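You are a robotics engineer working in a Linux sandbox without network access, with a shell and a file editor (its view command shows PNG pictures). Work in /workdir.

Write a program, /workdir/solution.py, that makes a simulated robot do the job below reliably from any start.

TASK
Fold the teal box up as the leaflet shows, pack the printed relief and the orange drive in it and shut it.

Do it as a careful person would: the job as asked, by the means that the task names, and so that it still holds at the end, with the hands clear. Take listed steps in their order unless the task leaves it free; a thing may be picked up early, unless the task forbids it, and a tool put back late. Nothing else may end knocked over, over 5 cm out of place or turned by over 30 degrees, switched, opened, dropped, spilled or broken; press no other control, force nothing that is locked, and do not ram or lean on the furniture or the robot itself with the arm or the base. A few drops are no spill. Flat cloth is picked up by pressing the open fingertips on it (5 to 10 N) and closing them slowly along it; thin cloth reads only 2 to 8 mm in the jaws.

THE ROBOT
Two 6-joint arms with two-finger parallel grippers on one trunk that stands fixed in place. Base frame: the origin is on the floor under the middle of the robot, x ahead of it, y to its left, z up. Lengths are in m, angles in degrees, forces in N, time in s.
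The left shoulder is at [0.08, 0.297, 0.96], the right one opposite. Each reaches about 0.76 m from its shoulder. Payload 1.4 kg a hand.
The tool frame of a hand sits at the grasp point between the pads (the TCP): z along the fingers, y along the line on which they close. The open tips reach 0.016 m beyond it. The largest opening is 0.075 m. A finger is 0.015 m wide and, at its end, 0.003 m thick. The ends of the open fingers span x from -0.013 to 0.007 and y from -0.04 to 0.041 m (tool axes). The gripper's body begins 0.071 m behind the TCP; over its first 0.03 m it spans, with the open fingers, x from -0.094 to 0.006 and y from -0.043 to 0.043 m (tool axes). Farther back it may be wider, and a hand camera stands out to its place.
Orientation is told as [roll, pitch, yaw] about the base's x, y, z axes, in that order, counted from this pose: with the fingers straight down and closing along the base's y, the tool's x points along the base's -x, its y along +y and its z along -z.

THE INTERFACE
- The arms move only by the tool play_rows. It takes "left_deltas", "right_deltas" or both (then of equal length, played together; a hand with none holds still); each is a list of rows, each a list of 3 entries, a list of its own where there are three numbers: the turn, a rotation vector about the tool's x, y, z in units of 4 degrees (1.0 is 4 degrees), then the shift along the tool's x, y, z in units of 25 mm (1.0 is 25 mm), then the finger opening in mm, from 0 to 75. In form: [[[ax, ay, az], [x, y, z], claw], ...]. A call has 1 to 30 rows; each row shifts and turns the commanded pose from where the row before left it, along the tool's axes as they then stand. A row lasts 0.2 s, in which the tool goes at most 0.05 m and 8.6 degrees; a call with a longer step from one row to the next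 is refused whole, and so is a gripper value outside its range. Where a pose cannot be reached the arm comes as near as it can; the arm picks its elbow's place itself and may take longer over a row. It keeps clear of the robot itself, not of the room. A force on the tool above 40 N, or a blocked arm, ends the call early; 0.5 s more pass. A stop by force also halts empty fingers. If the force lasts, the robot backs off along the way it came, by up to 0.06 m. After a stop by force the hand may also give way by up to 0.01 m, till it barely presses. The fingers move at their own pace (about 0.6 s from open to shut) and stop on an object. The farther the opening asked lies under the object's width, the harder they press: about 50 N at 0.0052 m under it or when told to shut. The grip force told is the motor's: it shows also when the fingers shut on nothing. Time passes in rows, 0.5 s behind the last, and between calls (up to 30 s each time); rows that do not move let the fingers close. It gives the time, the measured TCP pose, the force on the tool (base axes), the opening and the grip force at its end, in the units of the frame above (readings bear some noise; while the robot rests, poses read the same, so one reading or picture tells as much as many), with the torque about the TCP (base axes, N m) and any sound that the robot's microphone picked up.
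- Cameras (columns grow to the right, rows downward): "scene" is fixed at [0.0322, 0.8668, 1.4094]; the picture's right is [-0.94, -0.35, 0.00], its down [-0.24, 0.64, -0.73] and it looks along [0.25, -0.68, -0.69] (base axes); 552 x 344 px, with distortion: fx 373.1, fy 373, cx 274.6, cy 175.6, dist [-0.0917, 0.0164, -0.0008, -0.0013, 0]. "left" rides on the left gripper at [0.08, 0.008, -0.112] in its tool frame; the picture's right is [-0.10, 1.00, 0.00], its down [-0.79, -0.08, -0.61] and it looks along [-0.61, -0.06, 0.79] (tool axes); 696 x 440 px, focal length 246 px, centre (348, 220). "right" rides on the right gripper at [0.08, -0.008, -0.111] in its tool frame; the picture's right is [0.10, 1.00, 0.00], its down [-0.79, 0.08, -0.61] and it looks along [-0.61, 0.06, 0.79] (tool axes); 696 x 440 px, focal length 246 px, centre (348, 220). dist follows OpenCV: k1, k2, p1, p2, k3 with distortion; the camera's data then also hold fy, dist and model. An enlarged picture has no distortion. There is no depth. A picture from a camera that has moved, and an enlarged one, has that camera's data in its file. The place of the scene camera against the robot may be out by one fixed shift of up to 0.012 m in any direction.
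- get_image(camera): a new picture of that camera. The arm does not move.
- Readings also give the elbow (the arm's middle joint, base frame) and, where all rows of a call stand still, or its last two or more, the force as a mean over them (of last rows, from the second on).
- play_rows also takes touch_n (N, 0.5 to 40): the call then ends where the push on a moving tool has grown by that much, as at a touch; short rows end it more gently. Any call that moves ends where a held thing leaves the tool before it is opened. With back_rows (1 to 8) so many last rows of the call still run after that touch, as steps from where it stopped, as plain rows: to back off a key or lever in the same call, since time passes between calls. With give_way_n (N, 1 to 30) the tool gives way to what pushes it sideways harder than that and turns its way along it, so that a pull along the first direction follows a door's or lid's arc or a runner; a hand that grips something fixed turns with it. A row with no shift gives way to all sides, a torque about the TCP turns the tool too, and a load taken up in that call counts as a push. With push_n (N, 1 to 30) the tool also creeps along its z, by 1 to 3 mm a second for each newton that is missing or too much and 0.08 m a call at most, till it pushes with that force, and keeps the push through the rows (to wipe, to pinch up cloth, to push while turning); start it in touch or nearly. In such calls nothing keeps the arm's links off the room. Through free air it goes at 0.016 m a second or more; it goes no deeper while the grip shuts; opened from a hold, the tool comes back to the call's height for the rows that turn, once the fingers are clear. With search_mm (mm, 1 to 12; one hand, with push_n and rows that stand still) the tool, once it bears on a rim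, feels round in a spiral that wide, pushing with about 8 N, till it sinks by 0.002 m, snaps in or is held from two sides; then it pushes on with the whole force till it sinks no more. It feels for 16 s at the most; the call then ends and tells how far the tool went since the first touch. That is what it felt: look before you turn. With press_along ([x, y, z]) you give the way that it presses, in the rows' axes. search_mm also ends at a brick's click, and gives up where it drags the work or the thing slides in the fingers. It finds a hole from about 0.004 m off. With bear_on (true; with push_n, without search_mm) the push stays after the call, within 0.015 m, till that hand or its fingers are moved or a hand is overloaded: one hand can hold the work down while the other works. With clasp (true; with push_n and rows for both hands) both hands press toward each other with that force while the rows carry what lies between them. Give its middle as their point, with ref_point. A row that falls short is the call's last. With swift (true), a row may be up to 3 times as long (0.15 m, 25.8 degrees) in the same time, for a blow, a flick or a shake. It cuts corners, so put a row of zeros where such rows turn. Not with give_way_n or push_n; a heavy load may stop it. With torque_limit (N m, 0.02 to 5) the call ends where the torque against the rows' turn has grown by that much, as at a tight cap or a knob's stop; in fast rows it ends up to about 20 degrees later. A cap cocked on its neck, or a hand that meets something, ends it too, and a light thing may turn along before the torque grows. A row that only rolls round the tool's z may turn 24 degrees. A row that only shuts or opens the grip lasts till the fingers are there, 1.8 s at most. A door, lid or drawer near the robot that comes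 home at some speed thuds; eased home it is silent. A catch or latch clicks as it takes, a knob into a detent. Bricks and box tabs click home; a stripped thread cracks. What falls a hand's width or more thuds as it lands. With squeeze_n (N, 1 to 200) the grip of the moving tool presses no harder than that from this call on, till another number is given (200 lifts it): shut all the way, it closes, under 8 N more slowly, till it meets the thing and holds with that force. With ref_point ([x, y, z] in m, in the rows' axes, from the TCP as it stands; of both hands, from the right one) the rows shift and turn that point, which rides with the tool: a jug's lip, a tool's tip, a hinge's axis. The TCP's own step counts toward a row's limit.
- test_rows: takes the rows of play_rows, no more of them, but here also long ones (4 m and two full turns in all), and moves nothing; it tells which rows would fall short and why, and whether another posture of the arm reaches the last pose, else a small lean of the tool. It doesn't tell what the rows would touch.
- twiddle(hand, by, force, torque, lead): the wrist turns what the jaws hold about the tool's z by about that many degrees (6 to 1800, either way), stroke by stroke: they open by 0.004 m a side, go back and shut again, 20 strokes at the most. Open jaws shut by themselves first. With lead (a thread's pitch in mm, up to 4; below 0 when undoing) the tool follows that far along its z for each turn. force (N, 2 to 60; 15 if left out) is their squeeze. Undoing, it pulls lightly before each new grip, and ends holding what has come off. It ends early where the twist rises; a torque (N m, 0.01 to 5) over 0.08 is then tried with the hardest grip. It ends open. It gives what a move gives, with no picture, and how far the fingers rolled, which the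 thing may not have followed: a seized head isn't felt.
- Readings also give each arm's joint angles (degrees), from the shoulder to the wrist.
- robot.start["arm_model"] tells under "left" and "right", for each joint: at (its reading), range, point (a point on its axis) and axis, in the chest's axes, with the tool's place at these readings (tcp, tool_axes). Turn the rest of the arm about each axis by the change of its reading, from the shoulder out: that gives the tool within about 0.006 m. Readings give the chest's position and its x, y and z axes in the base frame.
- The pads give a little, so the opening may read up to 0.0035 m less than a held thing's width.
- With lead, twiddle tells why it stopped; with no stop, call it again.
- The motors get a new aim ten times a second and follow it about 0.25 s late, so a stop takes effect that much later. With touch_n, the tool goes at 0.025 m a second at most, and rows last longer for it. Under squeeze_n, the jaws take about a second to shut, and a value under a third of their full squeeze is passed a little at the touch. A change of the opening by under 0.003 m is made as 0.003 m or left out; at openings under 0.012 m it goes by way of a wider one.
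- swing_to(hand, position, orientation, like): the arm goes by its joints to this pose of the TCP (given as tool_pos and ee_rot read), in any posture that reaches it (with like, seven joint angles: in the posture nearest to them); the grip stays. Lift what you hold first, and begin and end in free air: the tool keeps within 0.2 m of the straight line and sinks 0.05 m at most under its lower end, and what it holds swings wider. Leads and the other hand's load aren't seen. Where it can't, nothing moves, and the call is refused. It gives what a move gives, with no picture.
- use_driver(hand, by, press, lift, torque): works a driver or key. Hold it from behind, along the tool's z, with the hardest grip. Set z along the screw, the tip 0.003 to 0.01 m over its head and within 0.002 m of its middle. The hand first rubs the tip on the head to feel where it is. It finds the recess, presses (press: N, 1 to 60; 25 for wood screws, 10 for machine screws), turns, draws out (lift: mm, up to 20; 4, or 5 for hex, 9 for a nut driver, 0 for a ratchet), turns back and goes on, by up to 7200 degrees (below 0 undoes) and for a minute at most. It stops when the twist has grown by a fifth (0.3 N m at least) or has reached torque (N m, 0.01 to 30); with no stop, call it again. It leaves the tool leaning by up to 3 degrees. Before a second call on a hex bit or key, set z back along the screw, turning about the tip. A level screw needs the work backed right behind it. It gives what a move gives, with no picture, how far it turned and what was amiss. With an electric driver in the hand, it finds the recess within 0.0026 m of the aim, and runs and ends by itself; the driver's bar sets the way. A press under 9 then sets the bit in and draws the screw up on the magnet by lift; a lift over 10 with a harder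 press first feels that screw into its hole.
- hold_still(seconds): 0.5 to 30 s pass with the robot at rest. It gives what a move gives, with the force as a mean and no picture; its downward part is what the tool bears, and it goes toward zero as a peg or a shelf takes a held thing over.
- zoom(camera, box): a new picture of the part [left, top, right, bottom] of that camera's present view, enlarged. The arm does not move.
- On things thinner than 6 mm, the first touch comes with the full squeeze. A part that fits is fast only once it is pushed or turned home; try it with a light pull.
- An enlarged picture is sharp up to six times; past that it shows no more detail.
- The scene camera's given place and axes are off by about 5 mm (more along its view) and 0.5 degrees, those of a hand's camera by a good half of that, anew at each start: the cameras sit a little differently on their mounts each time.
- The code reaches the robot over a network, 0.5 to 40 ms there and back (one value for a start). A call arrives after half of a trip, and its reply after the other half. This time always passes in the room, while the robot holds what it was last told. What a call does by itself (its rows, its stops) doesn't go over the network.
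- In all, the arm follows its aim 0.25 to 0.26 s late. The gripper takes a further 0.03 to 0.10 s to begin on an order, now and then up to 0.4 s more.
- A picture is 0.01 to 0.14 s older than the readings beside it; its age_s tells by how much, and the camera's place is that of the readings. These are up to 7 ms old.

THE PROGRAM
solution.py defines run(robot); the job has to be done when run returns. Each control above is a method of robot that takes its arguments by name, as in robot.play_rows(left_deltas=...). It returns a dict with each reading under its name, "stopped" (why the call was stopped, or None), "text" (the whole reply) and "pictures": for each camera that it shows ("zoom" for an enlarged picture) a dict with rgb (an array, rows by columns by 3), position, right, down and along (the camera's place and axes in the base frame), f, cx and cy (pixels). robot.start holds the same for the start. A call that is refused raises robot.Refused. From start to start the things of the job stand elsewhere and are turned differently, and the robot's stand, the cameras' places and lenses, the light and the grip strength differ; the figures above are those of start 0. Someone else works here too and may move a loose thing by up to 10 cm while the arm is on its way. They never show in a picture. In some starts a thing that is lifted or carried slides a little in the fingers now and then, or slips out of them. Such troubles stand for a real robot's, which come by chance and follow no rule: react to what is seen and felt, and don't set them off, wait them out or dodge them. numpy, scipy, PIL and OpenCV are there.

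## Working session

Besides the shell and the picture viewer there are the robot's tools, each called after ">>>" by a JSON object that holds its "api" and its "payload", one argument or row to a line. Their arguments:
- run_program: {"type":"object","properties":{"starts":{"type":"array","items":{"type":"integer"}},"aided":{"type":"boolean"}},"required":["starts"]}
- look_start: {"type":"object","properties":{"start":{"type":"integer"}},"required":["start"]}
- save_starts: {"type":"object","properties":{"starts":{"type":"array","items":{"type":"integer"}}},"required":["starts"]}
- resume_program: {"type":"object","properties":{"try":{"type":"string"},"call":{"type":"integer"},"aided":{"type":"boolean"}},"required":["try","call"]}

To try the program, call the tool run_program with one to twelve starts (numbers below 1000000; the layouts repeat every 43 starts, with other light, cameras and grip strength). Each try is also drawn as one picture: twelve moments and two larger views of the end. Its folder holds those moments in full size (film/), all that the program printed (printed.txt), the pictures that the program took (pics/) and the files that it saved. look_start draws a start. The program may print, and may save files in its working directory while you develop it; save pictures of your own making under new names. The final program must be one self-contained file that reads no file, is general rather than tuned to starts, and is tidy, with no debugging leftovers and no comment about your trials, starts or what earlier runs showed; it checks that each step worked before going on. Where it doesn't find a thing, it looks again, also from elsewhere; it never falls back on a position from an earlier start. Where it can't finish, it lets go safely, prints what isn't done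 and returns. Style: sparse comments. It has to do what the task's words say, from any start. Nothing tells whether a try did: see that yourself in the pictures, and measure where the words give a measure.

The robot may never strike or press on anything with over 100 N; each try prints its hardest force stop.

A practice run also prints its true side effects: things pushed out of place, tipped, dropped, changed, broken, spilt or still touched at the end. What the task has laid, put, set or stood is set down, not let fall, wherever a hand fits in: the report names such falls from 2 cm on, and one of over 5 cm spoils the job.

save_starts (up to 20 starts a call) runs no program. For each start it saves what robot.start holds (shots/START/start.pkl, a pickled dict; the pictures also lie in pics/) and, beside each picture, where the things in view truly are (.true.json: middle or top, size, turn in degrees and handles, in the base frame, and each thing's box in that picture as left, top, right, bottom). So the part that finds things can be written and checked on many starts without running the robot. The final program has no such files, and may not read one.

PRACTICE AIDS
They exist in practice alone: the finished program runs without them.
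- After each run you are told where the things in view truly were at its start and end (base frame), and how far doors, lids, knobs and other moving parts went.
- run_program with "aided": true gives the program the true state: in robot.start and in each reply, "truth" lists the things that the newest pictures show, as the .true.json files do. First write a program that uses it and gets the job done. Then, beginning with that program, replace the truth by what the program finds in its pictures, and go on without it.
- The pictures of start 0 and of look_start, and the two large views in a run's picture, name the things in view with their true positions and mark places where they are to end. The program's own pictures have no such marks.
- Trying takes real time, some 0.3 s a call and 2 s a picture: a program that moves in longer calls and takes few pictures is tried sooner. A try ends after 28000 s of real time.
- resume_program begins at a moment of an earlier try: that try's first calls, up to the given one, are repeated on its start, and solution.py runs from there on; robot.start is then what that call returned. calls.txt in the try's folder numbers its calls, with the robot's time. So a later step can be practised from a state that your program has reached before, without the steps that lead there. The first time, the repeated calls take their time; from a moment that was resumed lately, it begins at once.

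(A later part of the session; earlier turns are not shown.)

```bash
cd /workdir; ls; wc -l src/*.py
```

```text
__pycache__
cal1.pkl
cal1.py
cal2.py
cal3.py
chk.sh
conv.py
core.py
dev.py
dev0.py
errs.py
flatfit.py
geo0.py
hist.py
kin.py
mall.sh
maps.py
maps2.py
mk
mock.py
mock2.py
mont.py
ov.py
ovl.py
p2.py
p3.py
pic.py
pics
prim.py
rect0.py
runs
see.py
shots
solution.py
src
st
start0
t1.py
t10.py
t11.py
t2.py
t3.py
t4.py
t5.py
t6.py
t7.py
t8.py
t9.py
t_look.py
t_spy.py
tab.py
v
   99 src/a_geom.py
  279 src/b_vision.py
  110 src/b_world.py
  260 src/c_arm.py
  136 src/d_eyes.py
  223 src/e_things.py
  112 src/f_stage.py
  182 src/g_fold.py
  142 src/h_front.py
  130 src/i_lid.py
  140 src/j_job.py
 1813 total
```

```bash
cd /workdir; cat src/a_geom.py src/b_vision.py
```

```text
"""Folds the teal mailer, packs the relief and the drive, and shuts it. Lengths are in mm."""
import itertools
import re

import cv2
import numpy as np
from numpy.linalg import inv, norm
from scipy.ndimage import map_coordinates
from scipy.optimize import least_squares
from scipy.spatial.transform import Rotation

TABLE = 740.0
X, Y, Z = np.eye(3)


class Trouble(Exception):
    pass


def sin(a):
    return np.sin(np.radians(a))


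def cos(a):
    return np.cos(np.radians(a))


def atan2(y, x):
    return np.degrees(np.arctan2(y, x))


def ray(a):
    return np.array([cos(a), sin(a)])


def wrap(a, period=360):
    return (a + period / 2) % period - period / 2


def unit(v):
    return np.asarray(v, float) / norm(v)


def rot(axis, a):
    x, y, z = axis
    K = np.array([[0, -z, y], [z, 0, -x], [-y, x, 0]])
    return np.eye(3) + sin(a) * K + (1 - cos(a)) * K @ K


def rotvec(R):
    return Rotation.from_matrix(R).as_rotvec(degrees=True)


def pose(p=(0, 0, 0), R=np.eye(3)):
    T = np.eye(4)
    T[:3, :3], T[:3, 3] = R, p
    return T


def shift(x):
    return pose(x[:3], Rotation.from_rotvec(x[3:], degrees=True).as_matrix())


def unshift(T):
    return np.r_[T[:3, 3], rotvec(T[:3, :3])]


def apply(T, P):
    return np.asarray(P, float) @ T[:3, :3].T + T[:3, 3]


def mix(A, B, t):
    turn = shift(np.r_[0, 0, 0, t * rotvec(A[:3, :3].T @ B[:3, :3])])[:3, :3]
    return pose(A[:3, 3] + t * (B[:3, 3] - A[:3, 3]), A[:3, :3] @ turn)


def planar(x, y, yaw):
    return pose([x, y, TABLE], rot(Z, yaw))


def flat(T):
    return np.array([T[0, 3], T[1, 3], atan2(T[1, 0], T[0, 0])])


def raised(T, h):
    return pose(T[:3, 3] + h * Z, T[:3, :3])


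def rpy(r, p, y):
    return rot(Z, y) @ rot(Y, p) @ rot(X, r) @ np.diag([-1.0, 1, -1])


def frame(z, x):
    y = unit(np.cross(z, x))
    return np.c_[np.cross(y, unit(z)), y, unit(z)]


def sample(image, px, fill=0.0):
    return map_coordinates(image, [px[..., 1], px[..., 0]], order=1, cval=fill)
from a_geom import *


class Picture:
    """An undistorted picture with its colour classes. Pixels count from the first pixel's middle."""

    def __init__(self, data):
        self.f = np.array([data['f'], data.get('fy', data['f'])])
        self.c = np.array([data['cx'], data['cy']]) - 0.5
        rgb = np.ascontiguousarray(data['rgb'])
        if data.get('dist') is not None:
            K = np.array([[self.f[0], 0, self.c[0]], [0, self.f[1], self.c[1]], [0, 0, 1]])
            rgb = cv2.undistort(rgb, K, np.array(data['dist'], float))
        axes = np.array([data['right'], data['down'], data['along']]).T
        self.T = pose(1000 * np.array(data['position']), Rotation.from_matrix(axes).as_matrix())
        self.rgb, self.shown = rgb, np.ones(rgb.shape[:2], 'f4')
        r, g, b = cv2.split(cv2.GaussianBlur(rgb.astype('f4'), (0, 0), 0.5))
        self.level = 0.5 * (g + b) - 0.72 * r
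        self.teal = np.clip((np.minimum(g, 1.25 * b) - r) / (g + r + 20) / 0.16 - 0.45, 0, 1)
        grey = (self.teal < 0.5) & (r - b < 0.12 * (r + b) + 6) & (r < 105)
        robot = cv2.morphologyEx(grey.astype('u1'), cv2.MORPH_OPEN, np.ones((5, 5), 'u1'))
        self.clear = 1 - cv2.dilate(robot, np.ones((3, 3), 'u1')).astype('f4')
        self.sort()

    def sort(self):
        """Tells wood and orange from the rest, by their tint against the table's."""
        r, g, b = cv2.split(cv2.GaussianBlur(self.rgb.astype('f4'), (0, 0), 0.8) + 6)
        red, yellow = np.log(r / g), np.log(g / b)
        likely = (red > 0.02) & (red < 0.42) & (yellow > 0.27) & (yellow < 0.75) & (g > 45)
        if likely.any():
            red, yellow, g = red - np.median(red[likely]), yellow - np.median(yellow[likely]), g / np.median(g[likely])
        self.orange = (red > 0.25) & (yellow > 0.08) & (g > 0.15)
        self.wood = (red > -0.22) & (red + yellow > -0.27) & (yellow > -0.22) & (g > 0.27) & ~self.orange

    def outline(self, T, P):
        return cv2.convexHull(np.clip(self.project(T, P), -3000, 3000).astype('f4'))[:, 0]

    def hide(self, T, P, rim=5):
        cv2.fillConvexPoly(self.shown, self.outline(T, P).astype('i4'), 0)
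        cv2.polylines(self.shown, [self.outline(T, P).astype('i4')], True, 0, 2 * rim)

    def project(self, T, P):
        Q = (P - T[:3, 3]) @ T[:3, :3]
        return Q[..., :2] / np.maximum(Q[..., 2:], 1) * self.f + self.c

    def rays(self, T, px):
        d = (np.asarray(px, float) - self.c) / self.f
        return np.concatenate([d, np.ones_like(d[..., :1])], -1) @ T[:3, :3].T

    def lift(self, T, px, z):
        d = self.rays(T, px)
        return T[:3, 3] + d * (z - T[2, 3]) / np.minimum(d[..., 2:], -1e-3)

    def inside(self, px, margin=3):
        return ((px > margin) & (px < np.array(self.teal.shape[::-1]) - 1 - margin)).all(-1)


def both(half):
    return half + [(-u, v) for u, v in half[::-1]]


def blank():
    """Panels in the box's frame (u to the right, v to the lid): parent, hinge, its way out, outlines."""
    panels = {
        'base': (None, (0, 0), (0, 1), [both([(81.5, -86.6), (81.5, 86.7)])]),
        'front': ('base', (0, -86.6), (0, -1), [both([(82.2, -129.5), (82.2, -86.6)])]),
        'top': ('front', (0, -129.5), (0, -1), [both([(78.4, -136.3), (78.4, -129.5)])]),
        'inner': ('top', (0, -136.3), (0, -1), [both([(75.4, -176.6), (78.2, -136.3)])] + [
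            [(s * u, v) for u, v in ((27.5, -176.6), (29, -179.5), (60, -179.5), (61.5, -176.6))] for s in (1, -1)]),
        'back': ('base', (0, 86.7), (0, 1), [both([(81, 86.7), (81, 129.7)])]),
        'lid': ('back', (0, 129.7), (0, 1), [both([(77.1, 129.7), (77.1, 292.5)])]),
        'flap': ('lid', (0, 292.5), (0, 1), [both([(71, 292.5), (60, 324.5)])])}
    for s, k in ((1, '+'), (-1, '-')):
        for name, parent, (u, v), (du, dv), outline in (
                ('side', 'base', (81.5, 0), (1, 0), [(81.5, -83.2), (123.3, -83.2), (123.3, 83.2), (81.5, 83.2)]),
                ('front ear', 'side' + k, (0, -83.2), (0, -1),
                 [(84, -83.2), (121.6, -83.2), (121.6, -121), (112, -138.4), (84, -138.4)]),
                ('back ear', 'side' + k, (0, 83.2), (0, 1),
                 [(84, 83.2), (121.6, 83.2), (121.6, 113), (112, 132.4), (84, 132.4)]),
                ('wing', 'lid', (77.1, 0), (1, 0),
                 [(77.1, 135), (86, 138), (97, 148), (105, 160), (110.6, 172), (110.6, 270), (77.1, 283)])):
            panels[name + k] = (parent, (s * u, v), (s * du, dv), [[(s * a, b) for a, b in outline]])
    return panels


class Card:
    """The mailer as convex plates on hinges."""
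    PANELS = blank()
    NAMES = list(PANELS)

    def __init__(self):
        plates = [(i, np.array(o, float)) for i, p in enumerate(self.PANELS.values()) for o in p[3]]
        self.owner = np.array([i for i, _ in plates])
        self.planes = np.tile([0, 0, 1, -1e3], (len(plates), 9, 1))
        self.cut = np.zeros((len(plates), 9), bool)
        edges = []
        for j, (i, o) in enumerate(plates):
            self.planes[j, :2] = [0, 0, 1, -3], [0, 0, -1, 0]
            for k, (a, b) in enumerate(zip(o, np.roll(o, -1, 0)), 2):
                t = unit(b - a)
                n = np.array([t[1], -t[0]])
                n *= np.sign(n @ (a - o.mean(0)))
                self.planes[j, k] = [*n, 0, -n @ a]
                beyond = tuple((a + b) / 2 + 0.3 * n)
                self.cut[j, k] = all(cv2.pointPolygonTest(p.astype('f4'), beyond, False) < 0 for _, p in plates)
                edges += [(*(a + t * d), z, *t, 0, i, self.cut[j, k])
                          for d in np.arange(3, norm(b - a) - 2, 4) for z in (0, 3)]
        edges = np.array(edges)
        self.points, self.along = edges[:, :3], edges[:, 3:6]
        self.panel, self.sharp = edges[:, 6].astype(int), edges[:, 7] > 0

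    def outlines(self):
        return [np.c_[outline, np.zeros(len(outline))] for panel in self.PANELS.values() for outline in panel[3]]

    def frames(self, angles):
        out = {None: np.eye(4)}
        for name, (parent, at, way, _) in self.PANELS.items():
            R, p = rot((way[1], -way[0], 0), angles.get(name, 0)), np.array([*at, 1.5])
            out[name] = out[parent] @ pose(p - R @ p, R)
        return np.array([out[name] for name in self.NAMES])

    def branch(self, names):
        """Tells which panels move with these hinges."""
        moved = set(names)
        for name, panel in self.PANELS.items():
            if panel[0] in moved:
                moved.add(name)
        return np.array([name in moved for name in self.NAMES])

    def place(self, F, index):
        G = F[self.panel[index]]
        return np.einsum('nij,nj->ni', G[:, :3, :3], self.points[index]) + G[:, :3, 3]

    def cast(self, F, eye, rays, panels=None):
        """Depth of the first hit along each ray, and whether a teal face shows there."""
        depth, teal = np.full(len(rays), np.inf, 'f4'), np.zeros(len(rays), bool)
        rays = rays.T.astype('f4')
        for planes, cut, i in zip(self.planes, self.cut, self.owner):
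            if panels is None or panels[i]:
                planes = planes @ inv(F[i])
                slope = planes[:, :3].astype('f4') @ rays + np.float32(1e-9)
                t = -(planes @ np.r_[eye, 1]).astype('f4')[:, None] / slope
                enter = np.where(slope < 0, t, -1)
                near = enter.max(0)
                hit = (near > 0) & (near < np.where(slope > 0, t, np.inf).min(0)) & (near < depth)
                depth[hit], teal[hit] = near[hit], ~cut[enter[:, hit].argmax(0)]
        return depth, teal

    def contour(self, pic, T, F):
        """The edge points where teal should end in the picture, and the normals out of the teal."""
        P = self.place(F, slice(None))
        px = pic.project(T, P)
        index = np.where(pic.inside(px) & ((P - T[:3, 3]) @ T[:3, 2] > 30))[0]
        px = px[index]
        along = np.einsum('nij,nj->ni', F[self.panel[index], :3, :3], self.along[index])
        t = pic.project(T, P[index] + along) - px
        n = t[:, ::-1] * [1, -1] / (norm(t, axis=1)[:, None] + 1e-9)
        probes = px + np.array([-2, -0.12, 0.12, 2])[:, None, None] * n
        teal = self.cast(F, T[:3, 3], pic.rays(T, probes).reshape(-1, 3))[1].reshape(4, -1)
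        keep = (teal[0] == teal[1]) & (teal[1] != teal[2]) & (teal[2] == teal[3])
        return index[keep], px[keep], (n * np.where(teal[1], 1, -1)[:, None])[keep]

    def slide(self, pic, T, angles, unsure, span):
        """Coarse search for the box's place on the table."""
        F = self.frames(angles)
        index, _, n = self.contour(pic, T, F)
        use = np.where(~self.branch(unsure)[self.panel[index]])[0]
        use = use[::len(use) // 220 + 1]
        P, n = self.place(F, index[use]), n[use]
        coarse = max(span / 40, 1)
        teal, n = cv2.GaussianBlur(pic.teal, (0, 0), 1.3 * coarse ** 1.5), 2.2 * coarse ** 1.5 * n
        steps = np.arange(-span, span + 0.1, 2.5 * coarse)
        grid = np.stack(np.meshgrid(steps, steps, [0.0]), -1).reshape(-1, 1, 3)
        best = (-np.inf, T)
        for yaw in steps[len(steps) // 2 % 2::2] / 4:
            px = pic.project(T, P @ rot(Z, yaw).T + grid)
            step = sample(teal, px - n) - sample(teal, px + n)
            score = (step * sample(pic.clear, px + n)).sum(1) - 0.02 * (norm(grid[:, 0], axis=1) + 3 * abs(yaw))
            if score.max() > best[0]:
                best = (score.max(), inv(pose(grid[score.argmax(), 0], rot(Z, yaw))) @ T)
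        return best[1]

    def scan(self, pic, T, angles, options):
        """The few distinct sets of hinge angles that paint the picture best."""
        moving = self.branch(options[0])
        frames = [self.frames({**angles, **option}) for option in options]
        region = np.zeros(pic.teal.shape, 'u1')
        for F in frames:
            px = pic.project(T, self.place(F, moving[self.panel]))
            cv2.fillConvexPoly(region, cv2.convexHull(np.clip(px, -2000, 2000).astype('i4')), 1)
        rows, cols = np.nonzero(region * (pic.clear > 0))
        pick = np.random.default_rng(0).permutation(len(rows))[:7000]
        rows, cols = rows[pick], cols[pick]
        rays, seen = pic.rays(T, np.c_[cols, rows]), pic.teal[rows, cols]
        depth, teal = self.cast(frames[0], T[:3, 3], rays, ~moving)
        costs = []
        for F in frames:
            d, t = self.cast(F, T[:3, 3], rays, moving)
            costs.append(np.abs(np.where(d < depth, t, teal) - seen).sum())
        picks = []
        for option in (options[i] for i in np.argsort(costs)):
            if len(picks) < 4 and all(max(abs(option[k] - pick[k]) for k in option) > 10 for pick in picks):
                picks.append(option)
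        return picks

    def search(self, pic, T, yaws):
        """The likeliest places of the flat blank in a picture, best first."""
        cell, corner = 5.0, np.array([-100, -600])
        rows, cols = np.mgrid[:300, :230]
        px = pic.project(T, np.dstack([corner[0] + cell * cols, corner[1] + cell * rows, 0 * rows + TABLE]))
        seen = sample((2 * pic.teal - 1) * pic.clear, px).astype('f4')
        found = []
        for yaw in yaws:
            shape = np.zeros((151, 151), 'u1')
            for outline in self.outlines():
                cv2.fillConvexPoly(shape, np.int32(16 * (outline @ rot(Z, yaw)[:2].T / cell + 75)), 1, shift=4)
            pattern = 2 * shape.astype('f4') - cv2.dilate(shape, np.ones((11, 11), 'u1'))
            _, score, _, at = cv2.minMaxLoc(cv2.filter2D(seen, -1, pattern, borderType=cv2.BORDER_CONSTANT))
            found.append((score / shape.sum(), *(corner + cell * np.array(at)), yaw))
        found.sort(reverse=True)
        rivals = [f for f in found if abs(wrap(f[3] - found[0][3])) > 150]
        return [planar(*f[1:]) for f in found[:1] + rivals[:1] if f[0] > 0.1]

    def edges(self, pic, px, n, reach):
        s = np.arange(-reach - 2, reach + 2.1, 0.5)
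        line = px[:, None] + s[:, None] * n[:, None]
        level, teal, clear = sample(pic.level, line), sample(pic.teal, line), sample(pic.clear, line)
        slope = level[:, 2:-4] + level[:, 1:-5] - level[:, 4:-2] - level[:, 5:-1]
        middle, low = slope[:, 1:-1], np.minimum(teal[:, 6:-2], teal[:, 8:])
        peak = (middle >= slope[:, :-2]) & (middle >= slope[:, 2:]) & (middle > 10)
        peak &= (teal[:, :-8] > 0.7) & (low < 0.45) & (clear[:, 8:] > 0.9) & (clear[:, 4:-4] > 0.9)
        i = np.where(peak, np.abs(s[4:-4]), 99).argmin(1)
        k = np.arange(len(px))
        a, b, c = slope[k, i], slope[k, i + 1], slope[k, i + 2]
        offset = s[4:-4][i] + 0.25 * (a - c) / np.minimum(a - 2 * b + c, -1e-3)
        return px + offset[:, None] * n, peak.any(1), clear[:, len(s) // 2 - 4:len(s) // 2 + 5].min(1) > 0.9

    def refine(self, pic, T, angles, loose, reaches, spread=(20, 20, 3, 1, 1, 5)):
        """Fits the camera's place T in the box's frame and the loose hinges to the teal edges."""
        names, angles = list(loose), dict(angles)
        prior = 1 / np.r_[spread, [loose[k] for k in names]] ** 2
        total = np.zeros(len(prior))
        for reach in reaches:
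            F = self.frames(angles)
            index, px, n = self.contour(pic, T, F)
            found, ok, clear = self.edges(pic, px, n, reach)
            index, px, n, found = index[ok], px[ok], n[ok], found[ok]
            P = self.place(F, index)
            moved = [pic.project(shift(0.01 * e) @ T, P) for e in np.eye(6)]
            moved += [pic.project(T, self.place(self.frames({**angles, k: angles.get(k, 0) + 0.01}), index)) for k in names]
            J = np.array([((m - px) * n).sum(1) / 0.01 for m in moved]).T
            r0, x = ((px - found) * n).sum(1), np.zeros(len(prior))
            for _ in range(4):
                r = r0 + J @ x
                w = np.where(self.sharp[index], 1, 0.2) / (1 + (r / (0.25 * reach)) ** 2)
                H = J.T @ (J * w[:, None])
                x = -np.linalg.solve(H + np.diag(prior), J.T @ (w * r0) + prior * total)
            total += x
            T = shift(x[:6]) @ T
            angles.update({k: angles.get(k, 0) + d for k, d in zip(names, x[6:])})
        good = np.abs(r0 + J @ x) < 1
        sd = np.sqrt(np.diag(inv(H + np.diag(prior))))
        return dict(T=T, angles=angles, count=good.sum(), share=good.sum() / max(clear.sum(), 1), H=H[:6, :6],
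                    sd=dict(zip(names, sd[6:])), spread=sd[:6])

    def track(self, pic, T, angles, options=({},), span=15):
        """options: the possible angles of the hinges that may have moved far."""
        for wide in (span, 20) if span > 40 else (span,):
            T = self.slide(pic, T, angles, options[0], wide)
        loose = dict.fromkeys(angles, 2.5)
        if options[0]:
            T = self.refine(pic, T, angles, {**loose, **dict.fromkeys(options[0], 20)}, (4, 3))['T']
            options = self.scan(pic, T, angles, options)
        fits = [self.refine(pic, T, {**angles, **option}, {**loose, **dict.fromkeys(option, 5)}, (6, 4, 3, 2, 2)) for option in options]
        self.fits = fits
        return fits[np.argmax([fit['share'] - 0.02 * rank for rank, fit in enumerate(fits)])]


CARD = Card()
```

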